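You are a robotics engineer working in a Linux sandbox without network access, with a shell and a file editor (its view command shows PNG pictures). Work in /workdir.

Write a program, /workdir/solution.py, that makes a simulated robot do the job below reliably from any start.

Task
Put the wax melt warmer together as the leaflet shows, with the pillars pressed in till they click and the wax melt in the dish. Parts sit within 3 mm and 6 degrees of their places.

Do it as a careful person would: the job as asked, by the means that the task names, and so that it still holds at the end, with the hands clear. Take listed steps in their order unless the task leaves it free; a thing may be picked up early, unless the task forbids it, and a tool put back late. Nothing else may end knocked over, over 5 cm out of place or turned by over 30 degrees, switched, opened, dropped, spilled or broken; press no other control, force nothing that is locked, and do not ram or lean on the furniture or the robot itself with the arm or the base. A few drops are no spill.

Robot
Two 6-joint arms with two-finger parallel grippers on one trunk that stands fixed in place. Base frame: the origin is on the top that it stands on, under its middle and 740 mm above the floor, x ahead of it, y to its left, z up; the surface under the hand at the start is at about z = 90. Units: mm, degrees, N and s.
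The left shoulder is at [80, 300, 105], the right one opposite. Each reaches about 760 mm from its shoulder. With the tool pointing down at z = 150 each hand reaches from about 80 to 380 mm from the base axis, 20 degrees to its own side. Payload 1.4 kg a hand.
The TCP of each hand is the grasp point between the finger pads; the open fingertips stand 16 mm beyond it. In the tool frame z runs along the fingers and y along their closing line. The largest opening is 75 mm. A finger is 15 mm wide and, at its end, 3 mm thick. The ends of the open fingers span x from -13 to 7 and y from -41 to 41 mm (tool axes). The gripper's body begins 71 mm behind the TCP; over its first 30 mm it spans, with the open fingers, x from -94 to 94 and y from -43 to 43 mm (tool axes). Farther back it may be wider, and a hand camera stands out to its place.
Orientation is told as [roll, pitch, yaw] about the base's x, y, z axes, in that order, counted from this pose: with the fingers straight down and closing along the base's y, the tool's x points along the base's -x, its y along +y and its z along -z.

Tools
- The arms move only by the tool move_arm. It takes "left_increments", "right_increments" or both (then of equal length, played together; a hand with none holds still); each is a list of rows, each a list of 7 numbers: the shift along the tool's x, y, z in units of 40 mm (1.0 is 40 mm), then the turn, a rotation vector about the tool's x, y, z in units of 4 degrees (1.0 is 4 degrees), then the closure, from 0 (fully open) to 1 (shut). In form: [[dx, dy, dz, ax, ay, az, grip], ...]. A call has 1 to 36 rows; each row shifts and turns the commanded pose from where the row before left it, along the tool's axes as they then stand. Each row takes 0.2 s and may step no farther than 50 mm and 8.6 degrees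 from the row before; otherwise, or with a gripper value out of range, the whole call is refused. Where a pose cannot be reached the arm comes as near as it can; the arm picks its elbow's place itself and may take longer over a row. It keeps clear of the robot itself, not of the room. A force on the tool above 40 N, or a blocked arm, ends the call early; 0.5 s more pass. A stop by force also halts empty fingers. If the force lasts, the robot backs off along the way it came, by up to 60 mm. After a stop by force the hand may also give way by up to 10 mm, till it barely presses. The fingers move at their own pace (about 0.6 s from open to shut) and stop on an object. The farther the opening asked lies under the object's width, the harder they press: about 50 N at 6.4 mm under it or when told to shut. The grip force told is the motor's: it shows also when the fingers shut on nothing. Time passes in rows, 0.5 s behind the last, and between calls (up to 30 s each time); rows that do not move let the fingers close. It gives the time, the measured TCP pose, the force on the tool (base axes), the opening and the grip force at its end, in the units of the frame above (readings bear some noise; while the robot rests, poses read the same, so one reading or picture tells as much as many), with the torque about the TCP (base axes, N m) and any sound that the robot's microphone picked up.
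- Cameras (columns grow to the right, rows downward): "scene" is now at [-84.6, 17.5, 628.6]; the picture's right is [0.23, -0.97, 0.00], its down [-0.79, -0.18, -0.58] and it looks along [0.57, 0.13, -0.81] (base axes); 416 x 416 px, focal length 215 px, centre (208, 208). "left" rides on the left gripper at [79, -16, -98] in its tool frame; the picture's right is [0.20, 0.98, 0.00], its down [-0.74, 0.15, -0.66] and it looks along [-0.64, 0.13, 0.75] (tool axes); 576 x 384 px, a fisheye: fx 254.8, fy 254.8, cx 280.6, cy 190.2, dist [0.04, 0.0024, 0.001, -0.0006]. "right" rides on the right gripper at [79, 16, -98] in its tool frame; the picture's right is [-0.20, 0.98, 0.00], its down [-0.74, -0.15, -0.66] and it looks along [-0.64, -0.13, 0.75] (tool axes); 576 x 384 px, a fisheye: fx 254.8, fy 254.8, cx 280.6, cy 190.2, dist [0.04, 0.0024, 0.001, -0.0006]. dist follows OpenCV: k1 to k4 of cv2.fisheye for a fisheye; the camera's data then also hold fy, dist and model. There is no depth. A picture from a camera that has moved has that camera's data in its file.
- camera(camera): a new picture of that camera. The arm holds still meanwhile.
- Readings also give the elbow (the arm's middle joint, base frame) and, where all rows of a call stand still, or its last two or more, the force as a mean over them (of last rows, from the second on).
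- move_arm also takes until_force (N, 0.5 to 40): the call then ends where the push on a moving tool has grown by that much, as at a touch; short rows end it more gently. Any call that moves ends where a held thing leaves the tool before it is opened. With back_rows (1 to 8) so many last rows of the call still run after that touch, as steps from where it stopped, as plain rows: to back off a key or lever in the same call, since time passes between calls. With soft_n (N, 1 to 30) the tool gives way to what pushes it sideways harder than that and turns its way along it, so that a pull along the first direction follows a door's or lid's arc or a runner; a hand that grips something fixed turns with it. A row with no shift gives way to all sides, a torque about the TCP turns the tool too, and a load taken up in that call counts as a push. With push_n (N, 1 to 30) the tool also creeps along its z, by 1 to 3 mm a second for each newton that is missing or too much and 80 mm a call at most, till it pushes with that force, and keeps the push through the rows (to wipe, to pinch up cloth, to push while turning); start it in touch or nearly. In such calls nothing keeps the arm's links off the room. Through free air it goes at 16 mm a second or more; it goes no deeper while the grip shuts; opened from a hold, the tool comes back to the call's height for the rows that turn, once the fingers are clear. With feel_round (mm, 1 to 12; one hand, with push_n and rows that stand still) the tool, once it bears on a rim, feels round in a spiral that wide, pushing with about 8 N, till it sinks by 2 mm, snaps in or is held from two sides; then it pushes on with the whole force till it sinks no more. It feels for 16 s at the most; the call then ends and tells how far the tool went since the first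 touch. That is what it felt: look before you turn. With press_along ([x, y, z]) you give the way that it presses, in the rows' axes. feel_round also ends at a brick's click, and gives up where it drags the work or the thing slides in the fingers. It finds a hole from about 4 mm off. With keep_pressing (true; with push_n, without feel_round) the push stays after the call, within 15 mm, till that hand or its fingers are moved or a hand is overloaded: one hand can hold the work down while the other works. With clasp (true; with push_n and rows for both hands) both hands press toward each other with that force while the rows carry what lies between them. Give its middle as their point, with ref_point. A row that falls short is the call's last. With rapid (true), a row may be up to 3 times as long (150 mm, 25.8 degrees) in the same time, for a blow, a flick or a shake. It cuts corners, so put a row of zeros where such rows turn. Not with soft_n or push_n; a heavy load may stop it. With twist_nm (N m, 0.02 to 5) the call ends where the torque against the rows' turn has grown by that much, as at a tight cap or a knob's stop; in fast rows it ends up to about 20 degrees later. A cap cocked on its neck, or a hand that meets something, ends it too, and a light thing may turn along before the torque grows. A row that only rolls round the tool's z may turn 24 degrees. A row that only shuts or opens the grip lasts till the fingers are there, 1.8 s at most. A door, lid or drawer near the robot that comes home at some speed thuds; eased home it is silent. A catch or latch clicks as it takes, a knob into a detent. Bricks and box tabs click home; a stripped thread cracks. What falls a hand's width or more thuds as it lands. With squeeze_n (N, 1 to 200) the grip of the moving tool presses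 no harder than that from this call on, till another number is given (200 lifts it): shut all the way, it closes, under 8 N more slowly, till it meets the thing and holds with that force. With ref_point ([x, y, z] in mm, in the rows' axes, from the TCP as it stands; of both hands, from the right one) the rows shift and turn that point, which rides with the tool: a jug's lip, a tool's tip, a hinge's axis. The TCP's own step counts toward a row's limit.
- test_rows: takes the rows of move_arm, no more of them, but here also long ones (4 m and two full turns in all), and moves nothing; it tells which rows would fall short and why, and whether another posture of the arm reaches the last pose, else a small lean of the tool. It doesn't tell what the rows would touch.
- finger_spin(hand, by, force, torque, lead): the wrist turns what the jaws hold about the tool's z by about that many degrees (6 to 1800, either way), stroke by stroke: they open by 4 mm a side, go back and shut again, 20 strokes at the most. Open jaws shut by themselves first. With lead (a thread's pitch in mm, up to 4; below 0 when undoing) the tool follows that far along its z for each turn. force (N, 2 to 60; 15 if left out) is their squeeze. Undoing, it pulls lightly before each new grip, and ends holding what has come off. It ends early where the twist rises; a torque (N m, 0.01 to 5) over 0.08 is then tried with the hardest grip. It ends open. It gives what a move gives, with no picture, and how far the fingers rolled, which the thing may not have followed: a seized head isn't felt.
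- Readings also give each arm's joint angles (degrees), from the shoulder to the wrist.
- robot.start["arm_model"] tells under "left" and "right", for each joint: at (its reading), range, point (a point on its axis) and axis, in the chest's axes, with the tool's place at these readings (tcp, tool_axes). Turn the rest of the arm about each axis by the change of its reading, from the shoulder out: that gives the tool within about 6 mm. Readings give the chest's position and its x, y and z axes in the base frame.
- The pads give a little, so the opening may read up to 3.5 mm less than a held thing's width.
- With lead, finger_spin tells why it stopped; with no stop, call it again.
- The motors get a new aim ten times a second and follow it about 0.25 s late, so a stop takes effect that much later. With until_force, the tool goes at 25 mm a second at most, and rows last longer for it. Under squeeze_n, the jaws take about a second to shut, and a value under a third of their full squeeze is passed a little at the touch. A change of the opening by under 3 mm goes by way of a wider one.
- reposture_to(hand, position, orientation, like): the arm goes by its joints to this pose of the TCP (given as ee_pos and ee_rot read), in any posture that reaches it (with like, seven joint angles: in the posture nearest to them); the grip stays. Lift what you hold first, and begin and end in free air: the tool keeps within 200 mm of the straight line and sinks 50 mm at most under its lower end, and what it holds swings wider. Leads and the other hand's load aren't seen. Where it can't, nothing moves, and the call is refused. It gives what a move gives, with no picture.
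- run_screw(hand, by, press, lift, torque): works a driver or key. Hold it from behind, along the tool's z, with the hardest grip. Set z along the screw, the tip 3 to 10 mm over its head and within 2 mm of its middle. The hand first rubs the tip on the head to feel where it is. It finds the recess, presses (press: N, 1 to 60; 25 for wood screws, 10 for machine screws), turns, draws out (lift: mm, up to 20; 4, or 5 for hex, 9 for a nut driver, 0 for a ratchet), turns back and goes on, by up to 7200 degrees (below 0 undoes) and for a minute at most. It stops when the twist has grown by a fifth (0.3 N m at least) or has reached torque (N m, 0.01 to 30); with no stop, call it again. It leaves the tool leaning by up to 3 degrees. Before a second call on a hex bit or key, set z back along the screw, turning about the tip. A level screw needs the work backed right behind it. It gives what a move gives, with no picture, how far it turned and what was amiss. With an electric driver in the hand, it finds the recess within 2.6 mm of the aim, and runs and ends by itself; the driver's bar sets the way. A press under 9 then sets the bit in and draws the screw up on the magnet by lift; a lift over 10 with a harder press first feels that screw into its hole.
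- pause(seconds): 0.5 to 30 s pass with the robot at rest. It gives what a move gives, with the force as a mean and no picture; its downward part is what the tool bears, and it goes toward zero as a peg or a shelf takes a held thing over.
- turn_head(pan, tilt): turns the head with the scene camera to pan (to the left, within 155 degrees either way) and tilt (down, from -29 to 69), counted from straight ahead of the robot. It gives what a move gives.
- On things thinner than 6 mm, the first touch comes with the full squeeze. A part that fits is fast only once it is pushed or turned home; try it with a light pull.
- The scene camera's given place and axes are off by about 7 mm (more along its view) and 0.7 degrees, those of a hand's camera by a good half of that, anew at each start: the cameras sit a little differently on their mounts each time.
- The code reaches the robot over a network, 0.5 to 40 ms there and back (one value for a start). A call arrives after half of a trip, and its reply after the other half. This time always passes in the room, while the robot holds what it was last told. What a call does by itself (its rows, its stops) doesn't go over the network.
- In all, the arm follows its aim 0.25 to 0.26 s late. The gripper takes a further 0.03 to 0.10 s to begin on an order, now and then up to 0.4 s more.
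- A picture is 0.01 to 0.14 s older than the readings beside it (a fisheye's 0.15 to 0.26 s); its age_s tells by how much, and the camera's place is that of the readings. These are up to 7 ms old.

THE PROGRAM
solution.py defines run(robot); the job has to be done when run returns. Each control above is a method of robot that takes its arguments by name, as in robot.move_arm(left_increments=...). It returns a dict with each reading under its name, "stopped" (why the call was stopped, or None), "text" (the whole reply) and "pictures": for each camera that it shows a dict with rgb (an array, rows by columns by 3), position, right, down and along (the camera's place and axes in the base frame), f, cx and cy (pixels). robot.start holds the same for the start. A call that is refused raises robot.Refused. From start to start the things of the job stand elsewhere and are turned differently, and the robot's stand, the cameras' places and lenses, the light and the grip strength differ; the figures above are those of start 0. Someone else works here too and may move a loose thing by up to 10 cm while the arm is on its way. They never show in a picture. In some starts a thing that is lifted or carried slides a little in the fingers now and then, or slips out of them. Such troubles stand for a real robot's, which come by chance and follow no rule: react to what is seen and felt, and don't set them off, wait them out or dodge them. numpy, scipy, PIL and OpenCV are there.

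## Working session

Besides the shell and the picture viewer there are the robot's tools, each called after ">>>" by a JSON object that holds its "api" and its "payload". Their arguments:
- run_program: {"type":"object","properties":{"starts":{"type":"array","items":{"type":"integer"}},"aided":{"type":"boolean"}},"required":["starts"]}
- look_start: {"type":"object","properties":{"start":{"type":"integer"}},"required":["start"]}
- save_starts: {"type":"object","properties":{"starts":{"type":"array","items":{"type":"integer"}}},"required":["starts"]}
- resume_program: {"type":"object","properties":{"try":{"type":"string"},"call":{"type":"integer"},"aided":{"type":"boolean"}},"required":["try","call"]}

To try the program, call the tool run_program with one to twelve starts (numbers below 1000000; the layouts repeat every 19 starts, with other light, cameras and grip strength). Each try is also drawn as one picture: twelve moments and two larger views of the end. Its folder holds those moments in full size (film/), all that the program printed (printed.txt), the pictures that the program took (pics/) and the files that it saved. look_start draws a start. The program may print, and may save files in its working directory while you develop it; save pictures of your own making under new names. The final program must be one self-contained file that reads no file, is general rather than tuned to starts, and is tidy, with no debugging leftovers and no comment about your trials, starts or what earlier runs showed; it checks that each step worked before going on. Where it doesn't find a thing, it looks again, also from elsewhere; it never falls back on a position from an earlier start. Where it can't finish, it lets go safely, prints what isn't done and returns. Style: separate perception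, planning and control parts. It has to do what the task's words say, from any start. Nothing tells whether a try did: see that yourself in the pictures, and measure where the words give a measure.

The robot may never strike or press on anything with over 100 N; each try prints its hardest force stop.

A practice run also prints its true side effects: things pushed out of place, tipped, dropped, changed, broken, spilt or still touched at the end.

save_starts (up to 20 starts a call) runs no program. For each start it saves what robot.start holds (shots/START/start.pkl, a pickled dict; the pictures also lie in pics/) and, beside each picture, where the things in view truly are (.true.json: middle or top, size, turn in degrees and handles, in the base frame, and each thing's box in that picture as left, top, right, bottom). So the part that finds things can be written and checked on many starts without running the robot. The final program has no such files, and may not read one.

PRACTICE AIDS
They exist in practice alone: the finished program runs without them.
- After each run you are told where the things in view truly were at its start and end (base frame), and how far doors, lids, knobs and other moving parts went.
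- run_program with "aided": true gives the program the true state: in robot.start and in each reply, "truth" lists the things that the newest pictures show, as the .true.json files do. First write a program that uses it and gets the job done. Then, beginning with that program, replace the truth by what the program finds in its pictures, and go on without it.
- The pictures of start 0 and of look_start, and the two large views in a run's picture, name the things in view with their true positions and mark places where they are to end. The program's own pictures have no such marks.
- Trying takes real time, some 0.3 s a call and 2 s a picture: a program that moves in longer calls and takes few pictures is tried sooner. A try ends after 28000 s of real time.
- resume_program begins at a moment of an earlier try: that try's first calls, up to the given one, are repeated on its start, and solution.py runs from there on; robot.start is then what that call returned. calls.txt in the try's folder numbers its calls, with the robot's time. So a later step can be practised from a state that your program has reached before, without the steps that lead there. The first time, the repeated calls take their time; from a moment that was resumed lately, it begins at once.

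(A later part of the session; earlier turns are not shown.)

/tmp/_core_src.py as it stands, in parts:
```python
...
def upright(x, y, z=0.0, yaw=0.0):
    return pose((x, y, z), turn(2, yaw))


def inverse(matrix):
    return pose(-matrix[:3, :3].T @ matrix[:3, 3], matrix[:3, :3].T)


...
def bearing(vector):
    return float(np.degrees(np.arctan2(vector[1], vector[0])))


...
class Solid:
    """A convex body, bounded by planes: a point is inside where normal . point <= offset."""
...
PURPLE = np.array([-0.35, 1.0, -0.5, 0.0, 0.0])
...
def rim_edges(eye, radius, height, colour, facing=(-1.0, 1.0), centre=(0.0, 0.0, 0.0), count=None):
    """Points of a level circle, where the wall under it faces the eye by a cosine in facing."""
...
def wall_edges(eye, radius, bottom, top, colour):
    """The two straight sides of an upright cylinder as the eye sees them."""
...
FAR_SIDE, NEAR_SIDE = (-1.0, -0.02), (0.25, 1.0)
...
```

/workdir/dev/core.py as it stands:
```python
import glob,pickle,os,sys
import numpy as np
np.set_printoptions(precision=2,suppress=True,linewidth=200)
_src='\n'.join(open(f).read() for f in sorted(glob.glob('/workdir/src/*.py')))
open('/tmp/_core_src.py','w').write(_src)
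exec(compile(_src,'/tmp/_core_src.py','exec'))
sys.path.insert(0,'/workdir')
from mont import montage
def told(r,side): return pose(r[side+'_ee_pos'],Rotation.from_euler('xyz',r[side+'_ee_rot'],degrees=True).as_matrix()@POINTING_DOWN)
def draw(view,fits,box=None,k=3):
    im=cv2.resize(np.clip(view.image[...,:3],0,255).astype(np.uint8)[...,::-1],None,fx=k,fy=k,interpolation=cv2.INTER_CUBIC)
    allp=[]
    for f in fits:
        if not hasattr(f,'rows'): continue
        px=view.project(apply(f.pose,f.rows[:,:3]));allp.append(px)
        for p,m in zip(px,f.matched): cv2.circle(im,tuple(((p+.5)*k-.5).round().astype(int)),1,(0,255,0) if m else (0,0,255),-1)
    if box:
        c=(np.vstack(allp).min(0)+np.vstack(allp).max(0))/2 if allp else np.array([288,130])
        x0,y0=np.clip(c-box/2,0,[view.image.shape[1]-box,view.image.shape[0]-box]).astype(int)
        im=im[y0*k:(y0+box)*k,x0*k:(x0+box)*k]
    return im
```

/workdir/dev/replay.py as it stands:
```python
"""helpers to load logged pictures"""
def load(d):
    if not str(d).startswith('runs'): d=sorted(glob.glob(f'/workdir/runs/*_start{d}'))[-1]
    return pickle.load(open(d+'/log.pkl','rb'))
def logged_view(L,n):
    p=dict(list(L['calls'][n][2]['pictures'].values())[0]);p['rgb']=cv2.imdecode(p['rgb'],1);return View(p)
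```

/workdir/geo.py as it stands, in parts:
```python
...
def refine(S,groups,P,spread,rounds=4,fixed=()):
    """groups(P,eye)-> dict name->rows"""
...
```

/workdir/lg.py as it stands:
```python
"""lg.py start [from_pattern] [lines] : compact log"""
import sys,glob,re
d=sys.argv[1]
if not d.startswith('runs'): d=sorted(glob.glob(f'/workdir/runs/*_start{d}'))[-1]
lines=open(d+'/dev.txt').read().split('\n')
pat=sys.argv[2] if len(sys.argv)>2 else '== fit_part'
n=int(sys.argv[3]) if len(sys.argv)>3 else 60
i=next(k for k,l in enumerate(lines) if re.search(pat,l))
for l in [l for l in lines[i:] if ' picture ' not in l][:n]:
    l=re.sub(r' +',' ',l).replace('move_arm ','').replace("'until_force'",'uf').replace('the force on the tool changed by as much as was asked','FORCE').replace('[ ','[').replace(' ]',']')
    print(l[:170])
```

```bash
cd /workdir; export OMP_NUM_THREADS=1; grep -A0 "held thing left" runs/017*/dev.txt | cut -c1-200; grep -E "search|move \(" runs/017_start29/dev.txt | tail -4 | cut -c1-150;  python3 lg.py 19 'fit_part dish ring' 70 | grep -E "left n=(3|[0-9][0-9]) |search|move |SLIP|held|==" | head -16; python3 lg.py 20 'search slate base' 22; python3 - <<'E'
exec(open('geo.py').read().split("if __name__")[0])
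runs=[r for r in sorted(glob.glob('runs/01[3-7]*')) if os.path.exists(r+'/log.pkl')]
S=[]
for d in runs:
    L=load(d)
    for h in L.get('seen',[]):
        if h[1]=='wax melt' and np.linalg.norm(h[2][:3,3])<200 and h[0]>40:
            v=logged_view(L,h[0]);v.fingers=[Solid(n,o) for n,o in h[6]]
            w=h[5]@h[2];w=upright(w[0,3],w[1,3],0,bearing(w[:2,0]))
            S.append((v,inverse(h[5])@w,None,h[5],d,h[0]))
def melt2(P,eye):
    return dict(far=rim_edges(eye,P['r'],19-P['c'],PURPLE,FAR_SIDE,count=40),bottom=rim_edges(eye,P['rb'],P['c'],PURPLE,(0.02,1),count=40),wall=wall_edges(eye,P['R'],2,17,PURPLE))
def melt3(P,eye): return melt2(dict(P,rb=P['r']),eye)
print(len(S))
refine(S,melt3,dict(r=14.,c=1.,R=14.5),(2,2,.05,.1,.1,.1),rounds=6)
refine(S,melt2,dict(r=14.,rb=14.,c=1.,R=14.5),(2,2,.05,.1,.1,.1),rounds=8)
E
```

```text
runs/017_start19/dev.txt:#180 move_arm left n=25 t=243.3  [276.3, 94.5, 177.6] F [-1.5, 1.7, -1.1] w 0.4 38.7 stopped in row 11 (left hand): the held thing left the tool; the commanded pose is now the
--
runs/017_start29/dev.txt:#190 move_arm left n=14 t=250.7  [343.1, 57.3, 150.4] F [-1.5, 3.0, -2.2] w 34.0 0.0 stopped in row 9 (left hand): the held thing left the tool; the commanded pose is now the 
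    move ('left', array([416., -63.,  -0.]), array([244., 166.,  97.]))
    search melt dish [(0.64, [388.0, -18.0]), (0.27, [378.0, -415.0]), (0.24, [712.0, -412.0]), (0.24, [448.0, -332.0])]
    move ('left', array([389., -15.,  -0.]), array([244., 165.,  98.]))
    move ('left', array([243., 376.,   0.]), array([244., 165., 113.]))
== fit_part dish ring
 move ('left', array([284., 40., -0.]), array([144., 173., 100.]))
== take left dish ring dish ring
#167 left n=20 t=230.6 [303.5, 68.1, 66.1] F [-0.7, 1.1, 1.2] w 50.2 0.0 
#177 left n=3 t=238.9 [308.3, 60.8, 35.9] F [0.8, 1.0, -1.9] w 30.3 49.6 
 held dish ring ok sh 0.93 n 152 sur 1.1 [-0.46 0.86 -0.04 -0.4 -0.07 -1.04]
== put left dish ring
#180 left n=25 t=243.3 [276.3, 94.5, 177.6] F [-1.5, 1.7, -1.1] w 0.4 38.7 stopped in row 11 (left hand): the held thing left the tool; the commanded pose is now the meas
== survey
#183 left n=30 t=252.3 [76.1, 500.2, 188.4] F [-0.8, -1.4, -1.3] w 74.9 0.0 
#189 left n=10 t=259.2 [257.2, 334.4, 188.3] F [1.1, -0.3, 0.8] w 74.9 0.1 
#192 left n=10 t=262.9 [242.8, 213.3, 187.3] F [-0.4, -0.4, -1.7] w 74.9 0.1 
#198 left n=12 t=270.4 [258.4, 263.9, 186.3] F [-1.0, 0.8, -1.3] w 74.9 0.1 
 search dish ring [(0.84, [290.0, 34.0]), (0.26, [490.0, -338.0]), (0.24, [630.0, -86.0]), (0.22, [458.0, -266.0])]
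 search slate base [(0.4, [222.0, 446.0]), (0.29, [494.0, -282.0]), (0.28, [422.0, -350.0]), (0.27, [390.0, 290.0])]
 search pillar rack [(0.6, [404.0, 296.0]), (0.26, [518.0, 344.0]), (0.19, [152.0, 572.0]), (0.15, [44.0, 470.0])]
 sight #12 pillar rack ok sh 0.99 n 150 sur 2.2 [404.7 297.71 1.13] yaw -134.2 tilt 0.3
 sight #15 pillar rack ok sh 0.99 n 150 sur 1.6 [404.9 298.41 0.68] yaw -134.0 tilt 0.2
 sight #9 pillar rack ok sh 0.95 n 142 sur 1.1 [406.02 298.15 0.03] yaw -134.0 tilt 0.0
 sight #18 pillar rack ok sh 0.98 n 197 sur 2.3 [406.41 297.81 0.63] yaw -134.2 tilt 0.3
 sight #24 pillar rack ok sh 1.00 n 21 sur 0.9 [406.93 296.85 0.73] yaw -134.5 tilt 0.1
 sight #27 pillar rack ok sh 0.94 n 172 sur 3.5 [404.85 294.54 0.69] yaw -135.4 tilt 0.2
 sight #6 pillar rack ok sh 0.90 n 164 sur 2.9 [406.31 297.53 -5.52] yaw -134.6 tilt 0.4
 sight #21 pillar rack ok sh 1.00 n 38 sur 0.8 [403.34 296.66 0.88] yaw -134.5 tilt 0.0
 search wax melt [(0.64, [488.0, 380.0])]
 sight #12 wax melt ok sh 1.00 n 47 sur 0.4 [489.27 379.42 -0.46] yaw -178.0 tilt 0.1
 sight #9 wax melt ok sh 1.00 n 48 sur 0.5 [489.45 379.85 -0.4] yaw -178.0 tilt 0.1
 sight #15 wax melt ok sh 1.00 n 47 sur 0.3 [489.21 379.4 -0.3] yaw -178.0 tilt 0.0
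 sight #18 wax melt ok sh 1.00 n 36 sur 0.5 [489.38 378.84 -0.24] yaw -178.1 tilt 0.0
 sight #24 wax melt no fit 
 sight #27 wax melt ok sh 1.00 n 29 sur 0.5 [488.92 379.03 -0.69] yaw -178.0 tilt 0.0
 sight #6 wax melt ok sh 1.00 n 33 sur 1.0 [488.22 378.71 -2.9] yaw -178.0 tilt 0.1
 sight #21 wax melt no fit 
 search melt dish [(0.67, [168.0, -35.0]), (0.18, [568.0, -150.0]), (0.18, [695.0, -85.0]), (0.18, [395.0, -340.0])]
 sight #24 melt dish ok sh 0.94 n 84 sur 0.6 [166.79 -32.81 0.04] yaw 163.1 tilt 0.1
 sight #27 melt dish ok sh 0.89 n 49 sur 0.6 [165.85 -33.83 -0.16] yaw 163.2 tilt 0.0
62
{'r': 14.31, 'c': 1.18, 'R': 14.77}
   far n 21 matched 0.99 med -0.00 mad 0.28 con 12
   bottom n 17 matched 0.98 med -0.03 mad 0.35 con 8
   wall n 8 matched 1.00 med 0.01 mad 0.19 con 9
{'r': 14.27, 'rb': 14.44, 'c': 1.24, 'R': 14.78}
   far n 21 matched 0.99 med -0.00 mad 0.29 con 12
   bottom n 17 matched 0.97 med 0.01 mad 0.34 con 8
   wall n 8 matched 0.99 med 0.01 mad 0.19 con 9
```

```bash
cd /workdir && ls && wc -l src/*.py && cat build.sh && cat src/c_shapes.py
```

```text
build.sh
dev
ed.py
geo.py
lay.py
lg.py
lp.py
mont.py
old
pics
rp.py
runs
shots
show.py
solution.py
src
st.py
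start0
sv.py
t1.py
t10.py
t11.py
t12.py
t13.py
t14.py
t15.py
t16.py
t17.py
t18.py
t19.py
t2.py
t20.py
t21.py
t22.py
t23.py
t24.py
t3.py
t4.py
t5.py
t6.py
t7.py
t8.py
t9.py
v
  249 src/a_geometry.py
  267 src/b_vision.py
  182 src/c_shapes.py
  157 src/d_calibration.py
  295 src/e_world.py
  314 src/f_planning.py
  121 src/g_control.py
  343 src/h_job.py
 1928 total
#!/bin/sh
cd /workdir
if [ "$1" = final ]; then cat src/*.py > solution.py; else cat src/*.py dev/trace.py > solution.py; fi
python3 -c "import ast;ast.parse(open('solution.py').read())" && wc -l solution.py


# ======================================================================================
# Perception: the shapes of the things. Each frame has its origin under the thing's middle.
# ======================================================================================

HOLE_CIRCLE = 43.4
HOLES = direction(np.array([90.0, 210.0, 330.0])) * HOLE_CIRCLE
FAR_SIDE, NEAR_SIDE = (-1.0, -0.02), (0.25, 1.0)
NEAR = 230.0


class Shape:
    """What a kind of thing looks like.

    period is the yaw after which it looks the same, or None if it is round. A search tries places that
    lie spacing apart, at each of turns, and where the top has the tint, if one is given; its views may
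    disagree by slack. An edge counts as met within tolerance pixels.
    """

    name, radius, height, period = "", 0.0, 0.0, None
    spacing, turns, tint, lever, slack, least_merit, tolerance = 3.0, (0.0,), None, 0.0, 5.0, 0.4, 1.0

    def solid(self):
        return Solid.cylinder(self.radius, 0.0, self.height)

    def cover(self):
        """The solid by which it hides other things."""
        return self.solid()

    def outline(self, eye):
        """The edges by which it is searched for."""
        raise NotImplementedError

    def marks(self, eye):
        """The edges that tell its yaw."""
        return np.zeros((0, 14))

    def close_up(self, eye):
        """The edges that are fitted from near by."""
        return self.outline(eye)

    def edges(self, eye):
        return np.vstack([self.close_up(eye) if np.linalg.norm(eye) < NEAR else self.outline(eye), self.marks(eye)])


class Base(Shape):
    name, radius, height, period, spacing, slack = "slate base", 58.0, 22.0, 120.0, 4.0, 10.0

    def outline(self, eye):
        return np.vstack([outline_edges(eye, self.radius, 0.0, self.height, DARK),
                          rim_edges(eye, self.radius, self.height, -DARK, NEAR_SIDE),
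                          rim_edges(eye, 20.7, self.height, DARK, FAR_SIDE)])

    def marks(self, eye):
        return np.vstack([rim_edges(eye, 5.9, self.height, DARK, centre=hole) for hole in HOLES])


class Ring(Shape):
    name, radius, height, period, spacing, slack = "dish ring", 54.0, 9.0, 120.0, 4.0, 20.0
    bore = 25.0

    def outline(self, eye):
        return np.vstack([outline_edges(eye, self.radius, 0.0, self.height, DARK),
                          rim_edges(eye, self.bore, 0.0, -DARK, FAR_SIDE),
                          rim_edges(eye, self.bore, self.height, -DARK, NEAR_SIDE)])

    def close_up(self, eye):
        return np.vstack([outline_edges(eye, self.radius, 0.0, self.height, EITHER),
                          rim_edges(eye, self.bore, self.height, DARK, FAR_SIDE),
                          rim_edges(eye, self.bore, self.height, EITHER, NEAR_SIDE)])

    def marks(self, eye):
        return np.vstack([rim_edges(eye, 5.3, self.height, DARK, centre=hole, count=18) for hole in HOLES])


class Tealight(Shape):
    name, radius, height, least_merit = "tealight", 19.0, 16.0, 0.52

    def outline(self, eye):
        return rim_edges(eye, 18.7, self.height, CREAM)

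    def close_up(self, eye):
        return np.vstack([rim_edges(eye, 18.4, self.height, 2.0 * WARM),
                          outline_edges(eye, self.radius, 0.4, self.height, EITHER)])


class Dish(Shape):
    name, radius, height, spacing, least_merit, tolerance = "melt dish", 29.0, 32.0, 2.5, 0.27, 1.25
    bore, foot, floor = 26.1, 11.0, 15.5

    def solid(self):
        return Cup(super().solid(), pose((0.0, 0.0, self.height)), self.bore, self.height - self.floor)

    def outline(self, eye):
        blur = max(np.linalg.norm(eye) / 170.0 - 2.0, 0.0)
        return np.vstack([rim_edges(eye, 25.0 - blur, self.height, DARK, (-1.0, 0.15)),
                          rim_edges(eye, self.radius + blur, self.height, -DARK)])

    def close_up(self, eye):
        near = (0.1, 1.0)
        return np.vstack([rim_edges(eye, 26.3, 31.1, DARK, (-1.0, 0.0), count=40),
                          rim_edges(eye, 29.3, 31.5, EITHER, FAR_SIDE, count=26),
                          rim_edges(eye, 26.0, 31.5, DARK, near, count=26),
                          rim_edges(eye, 29.2, 31.8, -DARK, near),
                          rim_edges(eye, 29.35, 10.55, EITHER, (0.02, 1.0)),
                          wall_edges(eye, 29.2, 13.0, 27.0, EITHER)])


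class Melt(Shape):
    name, radius, height, tint, tolerance = "wax melt", 14.5, 19.0, PURPLE, 1.4

    def outline(self, eye):
        return np.vstack([rim_edges(eye, 13.8, self.height, PURPLE, FAR_SIDE, count=40),
                          rim_edges(eye, 13.4, 0.0, PURPLE, (0.02, 1.0), count=40),
                          wall_edges(eye, 14.0, 3.0, 18.0, PURPLE)])

    def close_up(self, eye):
        return np.vstack([rim_edges(eye, 14.1, self.height, PURPLE, FAR_SIDE, count=40),
                          rim_edges(eye, 14.2, 2.4, PURPLE, (0.02, 1.0), count=40),
                          wall_edges(eye, self.radius, 3.0, 18.0, PURPLE)])


class Pillar(Shape):
    name, radius, height = "brass pillar", 7.5, 98.0
    spigot, shoulder = 11.0, 89.0

    def cover(self):
        return Solid.cylinder(self.radius, 0.0, self.shoulder)

    def outline(self, eye):
        return np.vstack([wall_edges(eye, self.radius, self.spigot + 2, self.shoulder - 1, BRASS),
                          rim_edges(eye, self.radius, self.shoulder, BRASS, FAR_SIDE)])

    def close_up(self, eye):
        slant = np.hypot(*eye[:2]) / np.linalg.norm(eye)
        return np.vstack([wall_edges(eye, self.radius, self.spigot + 2, self.shoulder - 1, BRASS),
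                          rim_edges(eye, self.radius, self.shoulder, WARM, (-0.7 * slant, 0.0), count=36),
                          rim_edges(eye, self.radius, self.spigot - 0.3, WARM, (0.0, 0.6 * slant), count=36),
                          rim_edges(eye, 4.8, 0.0, WARM, (0.3 * slant, 1.0), count=30),
                          rim_edges(eye, self.radius, 88.3, EITHER, (0.35 * slant, 1.0), count=26),
                          rim_edges(eye, 1.9, self.height, EITHER, (-1.0, -0.3 * slant), count=14),
                          rim_edges(eye, 1.9, self.height, WARM, (-1.0, -0.3 * slant), count=12)])


class Rack(Shape):
    name, radius, height, period = "pillar rack", 74.0, 22.0, 180.0
    spacing, turns, tint, slack = 6.0, np.arange(0.0, 180.0, 7.5), WOOD, 10.0
    corners = ((-70.0, -25.0, 0.0), (70.0, 25.0, 22.0))
    slots = [pose((along, 0.0, 11.0)) for along in (-45.0, 0.0, 45.0)]

    def solid(self):
        return Solid.box(*self.corners)

    def outline(self, eye):
        return box_edges(eye, *self.corners, WOOD)


class Leaflet(Shape):
    """A sheet that leans back toward +y. The origin lies under the middle of its last picture."""

    name, radius, height, period = "leaflet", 60.0, 60.0, 360.0
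    spacing, turns, tint, lever = 4.0, np.arange(10.0, 171.0, 2.0), PURPLE, 200.0
    sheet = pose((-150.0, -30.4, 0.0), turn(0, 63.0))
    # The dark ovals of its print: across and up the sheet, and the two half widths.
    ovals = ((-151, 190, 46, 31), (-51, 182, 46, 31), (151, 221, 28, 18), (49, 100, 40, 23),
             (48, 42, 44, 28), (150, 67, 45, 45))

    def solid(self):
        behind = -self.sheet[:3, 2]
        box = Solid.box((-360.0, -31.0, 0.0), (60.0, 165.0, 266.0))
        return Solid(np.vstack([box.normals, -behind]), np.r_[box.offsets, -behind @ self.sheet[:3, 3]])

    def outline(self, eye):
        around = direction(np.arange(0.0, 360.0, 20.0))
        rows = [edge_rows(around * (wide, tall, 0) + (across, up, 0), np.cross((0, 0, 1), around / (wide, tall, 1)) * wide,
                          around, DARK) for across, up, wide, tall in self.ovals]
        return moved_edges(self.sheet, np.vstack(rows))


BASE, RING, TEALIGHT, DISH, MELT = Base(), Ring(), Tealight(), Dish(), Melt()
PILLAR, RACK, LEAFLET = Pillar(), Rack(), Leaflet()
```

```bash
cd /workdir && cat src/h_job.py
```

```text
# ======================================================================================
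# The job
# ======================================================================================

class Assembler:
    """Works through the leaflet's steps. After any trouble it looks at the whole table again."""

    MOST_TROUBLES, MOST_MOVES, MOST_CORRECTIONS = 12, 40, 3
    # The stations of a survey: an arm, the azimuth of its lookout, and the camera that takes a picture.
    ROUND = (("right", 0.0, None), ("left", 85.0, "scene"), ("left", 50.0, "left"), ("left", 10.0, "left"),
             ("left", -25.0, "left"), ("left", -60.0, "left"), ("left", -10.0, "scene"),
             ("right", 50.0, "right"), ("right", 10.0, "right"))
    PARKING = {"left": (10.0, 45.0, 85.0, -20.0), "right": (0.0, -25.0, 25.0, 50.0)}

    def __init__(self, robot):
        self.link = Link(robot)
        self.arms = {side: Arm(self.link, side) for side in SIDES}
        models = {side: arm.model for side, arm in self.arms.items()}
        self.scene_camera = SceneCamera()
        self.world = World([*models.values(), self.scene_camera])
        self.dispatcher = Dispatcher(self.world, models)
        self.finger_views = dict.fromkeys(SIDES, 0)
        self.working, self.fruitless, self.corrections = "left", 0, 0

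    # ---- Looking ----

    def look(self, arm=None):
        """A new view from an arm's hand, or from the head."""
        name = arm.side if arm else "scene"
        (arm or self.arms[self.working]).settle()
        view = View(self.link.call("camera", camera=name)["pictures"][name])
        view.camera = arm.model if arm else self.scene_camera
        if arm:
            arm.told = view.told_pose @ inverse(arm.model.told_mount)
            view.joints = arm.joints
            if arm.opening > 70.0 and self.finger_views[name] < 4:
                self.finger_views[name] += self.world.sight_fingers(view, arm.opening)
            opening = arm.opening + (3.0 if arm.load else 0.0)
            view.fingers = [solid.placed(inverse(arm.model.mount)) for solid in hand_solids(opening)]
        self.world.place(view)
        others = FIXED_SOLIDS + self.other_arms(arm)
        view.blockers = view.fingers + [solid.placed(inverse(view.pose)) for solid in others]
        if arm and arm.load:
            self.world.sight_held(view, arm.load)
            view.blockers.append(arm.load.shape.solid().placed(inverse(arm.model.mount) @ arm.load.pose))
        return view

    def locate(self, arm, thing):
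        view = self.look(arm)
        if not self.world.locate(view, thing):
            raise Trouble(f"the {thing.shape.name} is not where it was")
        return view

    def missing(self):
        """The shapes of which the table and the hands hold fewer than there are."""
        held = [arm.load.shape for arm in self.arms.values() if arm.load]
        return [shape for shape in (BASE, RACK, *SEATS) if held.count(shape) + sum(
            part.seen or not part.seated for part in self.world.parts(shape)) < max(STEPS.count(shape), 1)]

    def survey(self):
        """Looks over the table from all round, and from other places for as long as something is missing."""
        for arm in self.arms.values():
            self.rise(arm)
        shift, radius = ((0.0, 190.0), (-16.0, 260.0), (14.0, 225.0))[self.fruitless % 3]
        views = []
        for side, azimuth, camera in self.ROUND:
            with suppress(Trouble):
                arm = self.arms[side]
                self.travel(arm, self.lookout(arm, azimuth + shift, radius if camera == side else 190.0))
                if camera:
                    views.append(self.look(self.arms.get(camera)))
        leniency = 1.0 + 0.4 * min(self.fruitless, 2)
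        for shape in (LEAFLET, RING, BASE, RACK, MELT, DISH, TEALIGHT, PILLAR):
            sought = shape in self.missing() and (shape is not PILLAR or RACK in self.world.things)
            if sought or shape is LEAFLET or shape in self.world.things:
                self.world.take_stock(views, [shape], leniency)
        for part in [part for shape in SEATS for part in self.world.parts(shape) if part.seated and not part.seen]:
            if part.shape in self.world.things:
                self.world.remove(part)
            part.seen = True
        self.fruitless += bool(self.missing())

    # ---- Moving ----

    def other_arms(self, arm):
        return [solid for other in self.arms.values() if other is not arm for solid in other.solids()]

    def planner(self, arm):
        load = (arm.load.shape, arm.load.pose) if arm.load else None
        return Planner(arm.model, self.world.solids() + FIXED_SOLIDS + self.other_arms(arm), arm.opening, load)

    def travel(self, arm, goal):
        path = self.planner(arm).route(arm.pose, goal)
        if path is None:
            arm.model.refused.append(goal)
            raise Trouble(f"there is no clear way for the {arm.side} hand")
        if len(path) > 1:
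            arm.follow(path[1:])

    def lookout(self, arm, azimuth, radius=190.0):
        planner = self.planner(arm)
        for pitch, height in ((11.0, 80.0), (18.0, 80.0), (22.0, 110.0)):
            position = shoulder(arm.side) + radius * direction(azimuth) + (0, 0, height)
            tool = pose(position, hand_rotation(azimuth, pitch))
            if planner.reaches(tool) and planner.room(tool, True) > planner.LEAST_ROOM:
                return tool
        raise Trouble(f"there is no room for the {arm.side} hand")

    def rise(self, arm):
        """Lifts a hand out of its work and above all that may stand on the table."""
        planner = self.planner(arm)
        with suppress(Trouble):
            if arm.pose[2, 3] < 155.0 and planner.reaches(raised(arm.pose, 25.0)):
                arm.lift(25.0)
        with suppress(Trouble):
            perch = planner.perch(arm.pose, planner.radius(arm.pose[:3, 3]), 162.0)
            if arm.pose[2, 3] < 155.0 and perch is not None:
                self.travel(arm, perch)
        if not arm.load and arm.opening < 70.0:
            arm.open_to(FULL_OPENING)

    def park(self, arm, points):
        """Takes an arm to a lookout that is well away from where the work goes on."""
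        def gap(tool):
            return min(min(np.linalg.norm((tool[:3, 3] - point)[:2]) for point in points), 300.0)

        places = [arm.pose] if arm.pose[2, 3] > 175.0 and self.planner(arm).radius(arm.pose[:3, 3]) < 200.0 else []
        for azimuth in self.PARKING[arm.side]:
            with suppress(Trouble):
                places.append(self.lookout(arm, azimuth))
        if places:
            self.travel(arm, max(places, key=gap))

    # ---- Taking ----

    def hover(self, arm, part, target):
        """Brings the open hand over a part, wherever that turns out to be. Gives the way to take it."""
        grip, planned_for, how = GRIPS[part.shape], None, None
        for _ in range(8):
            change = np.full(6, np.inf) if how is None else step_between(planned_for, part.place)
            if np.linalg.norm(change[:3]) > 12.0 or (part.shape.period and abs(change[5]) > 10.0):
                how, planned_for = self.dispatcher.transfer(arm.model, part, target)[1], part.place
                if how is None:
                    raise Trouble(f"the {part.shape.name} is out of the {arm.side} hand's reach")
                self.travel(arm, backed(grip.tool(part.place, *how), APPROACH))
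            else:
                above = backed(grip.tool(part.place, *how), APPROACH)
                if np.linalg.norm(above[:3, 3] - arm.pose[:3, 3]) < 4.0:
                    return how
                arm.follow([above])
            self.locate(arm, part.holder or part)
        raise Trouble(f"the hand does not come to rest over the {part.shape.name}")

    def take(self, arm, part, target):
        grip = GRIPS[part.shape]
        on_base = part.holder is self.world.things[BASE]
        opening = min(grip.width + grip.release + 3.0, grip.opening) if on_base else grip.opening
        arm.open_to(opening)
        how = self.hover(arm, part, target)
        for distance in (12.0, 0.0):
            aimed_at = part.place
            arm.follow([backed(grip.tool(aimed_at, *how), distance)], pace=8.0)
            self.world.locate(self.look(arm), part.holder or part)
            if np.linalg.norm(part.place[:3, 3] - aimed_at[:3, 3]) > 8.0:
                raise Trouble(f"the {part.shape.name} has moved")
        held = inverse(arm.pose) @ part.place
        arm.shut(grip.squeeze)
        if abs(arm.opening - grip.width) > 4.5:
            arm.open_to(opening)
            raise Trouble(f"the fingers missed the {part.shape.name}")
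        if not grip.aside:
            held = pose(rotation=turn(0, np.degrees(np.arctan(held[1, 2] / held[2, 2])))) @ held
            held[1, 3] = 0.0
        arm.load = Load(part.shape, held, arm.opening)
        self.world.remove(part)
        arm.lift(grip.lift)
        self.look(arm)

    # ---- Setting ----

    @staticmethod
    def over(arm, target, height):
        """The tool's pose that holds the load at a height over its target."""
        return raised(target.place, height) @ inverse(arm.load.pose)

    def offset(self, arm, target):
        """Looks how far the load lies from its target: sideways, and above it."""
        if target.holder:
            self.locate(arm, target.holder)
        else:
            self.look(arm)
        step = step_between(target.place, arm.pose @ arm.load.pose)
        twist = np.radians(abs(step[5])) * HOLE_CIRCLE if target.shape.period else 0.0
        return max(np.hypot(step[0], step[1]), twist), step[2]

    def line_up(self, arm, target):
        """Brings the load to rest just over its target."""
        grip = GRIPS[target.shape]
        for _ in range(5):
            tool, cost = self.dispatcher.setting(arm.model, arm.load.pose, target)
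            if not np.isfinite(cost):
                raise Trouble(f"the place of the {target.shape.name} is out of the {arm.side} hand's reach")
            target.pose = target.pose @ inverse(target.place) @ tool @ arm.load.pose
            self.travel(arm, raised(tool, grip.headroom))
            aside = self.offset(arm, target)[0]
            for _ in range(4):
                if aside > 12.0:
                    break
                arm.edge_to(self.over(arm, target, grip.entry + 3.5))
                aside = self.offset(arm, target)[0]
                if aside < (0.9 if target.holder else 4.0):
                    break
            if aside < (2.5 if target.holder else 8.0):
                return
        raise Trouble(f"the {target.shape.name} does not come to rest over its place")

    def set_home(self, arm, target):
        """Lowers the load, and presses a pillar till it clicks. Tells whether it is down."""
        grip, clicks = GRIPS[target.shape], self.link.clicks
        to_click = bool(target.shape is PILLAR and target.holder)
        for force in (11.0, 18.0, 25.0, 34.0) if to_click else (11.0, 18.0):
            arm.lower(self.over(arm, target, -force / 3.0 if force > 20.0 else -2.0), force)
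            arm.settle()
            if to_click and self.link.clicks > clicks:
                return True
            aside, above = self.offset(arm, target)
            if aside > 2 * grip.play + 4.0 or (target.holder and above > grip.entry - 1.0) or (above < 2.2 and not to_click):
                break
        if to_click and self.link.clicks > clicks:
            return True
        return above < 2.8 and aside < grip.play if target.holder else above < 6.0

    def put(self, arm, target):
        grip = GRIPS[target.shape]
        arm.load.tries += 1
        for _ in range(3):
            self.line_up(arm, target)
            if self.set_home(arm, target):
                break
            arm.lift(grip.headroom - (arm.pose @ arm.load.pose)[2, 3] + target.place[2, 3])
        else:
            raise Trouble(f"the {target.shape.name} does not go into its place")
        target.seated = bool(target.holder)
        self.world.add(target)
        arm.open_to(min(arm.opening + grip.release, FULL_OPENING))
        arm.follow([raised(arm.pose, grip.lift), backed(raised(arm.pose, grip.lift), 25.0)], pace=10.0)
        if target.holder:
            self.check(arm, target)
        else:
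            self.locate(arm, target)

    def check(self, arm, part):
        """Looks whether a part that was let go sits in its place. If not, it is left to be taken again."""
        for _ in range(3):
            view = self.locate(arm, part.holder)
            found = self.world.sight_member(view, part)
            if found is not None:
                break
            self.travel(arm, backed(arm.pose, 20.0))
        else:
            raise Trouble(f"the {part.shape.name} does not show in its place")
        error = step_between(part.pose, found)
        part.seen = True
        amiss = np.hypot(*error[:2]) > (2.2 if part.shape is MELT else 3.0) or abs(error[2]) > 2.8 or tilt_of(found) > 5.0
        if amiss and self.corrections < self.MOST_CORRECTIONS:
            self.corrections += 1
            part.seated, part.pose = False, found
        elif part.shape is not PILLAR:
            part.pose = shifted(part.pose, np.r_[(found - part.pose)[:2, 3], 0.0])

    # ---- The whole job ----

    def steps_left(self):
        left = list(STEPS)
        for shape in SEATS:
            for part in self.world.parts(shape):
                if part.seated:
                    left.remove(shape)
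        return left

    def next_move(self):
        """Takes the next part, unless a hand still holds it, and sets it down."""
        arm, shape = self.arms[self.working], self.steps_left()[0]
        if BASE not in self.world.things:
            raise Trouble(f"the {BASE.name} is not to be found")
        if arm.load:
            target = self.dispatcher.target_for_load(arm.side, arm.load, arm.load.tries < 3)
            if target is None:
                raise Trouble(f"there is no place for the {shape.name}")
        else:
            if all(part.seated for part in self.world.parts(shape)):
                raise Trouble(f"the {shape.name} is not to be found")
            move = self.dispatcher.next_move(shape, self.working)
            if move is None:
                raise Trouble(f"the {shape.name} or its place is out of reach")
            self.working, part, target = move
            arm = self.arms[self.working]
            for other in self.arms.values():
                if other is not arm:
                    self.park(other, [part.place[:3, 3], target.place[:3, 3]])
            self.take(arm, part, target)
        self.put(arm, target)

    def withdraw(self):
        """Sets down what a hand still holds, and takes the hands away."""
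        arm = self.arms[self.working]
        if arm.load:
            with suppress(Trouble):
                target = self.dispatcher.target_for_load(arm.side, arm.load, False)
                if target:
                    self.put(arm, target)
        if arm.load:
            with suppress(Trouble):
                arm.lower(raised(arm.pose, -(arm.pose @ arm.load.pose)[2, 3]), 11.0)
            arm.open_to(arm.opening + 10.0)
        with suppress(Trouble):
            self.rise(arm)
            self.park(arm, [thing.pose[:3, 3] for thing in self.world.things.values() if thing.shape is BASE] or [np.zeros(3)])

    def run(self):
        troubles, surveyed = 0, False
        for _ in range(self.MOST_MOVES):
            try:
                if not surveyed:
                    self.survey()
                    surveyed = True
                if not self.steps_left():
                    break
                self.next_move()
            except (Trouble, np.linalg.LinAlgError) as trouble:
                print(f"Trouble: {trouble}.")
                troubles, surveyed = troubles + 1, False
                if troubles > self.MOST_TROUBLES:
                    break
        self.withdraw()
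        left = [shape.name for shape in self.steps_left()]
        print("Not put in place: " + ", ".join(left) + "." if left else "The warmer is put together.")


def run(robot):
    Assembler(robot).run()
```

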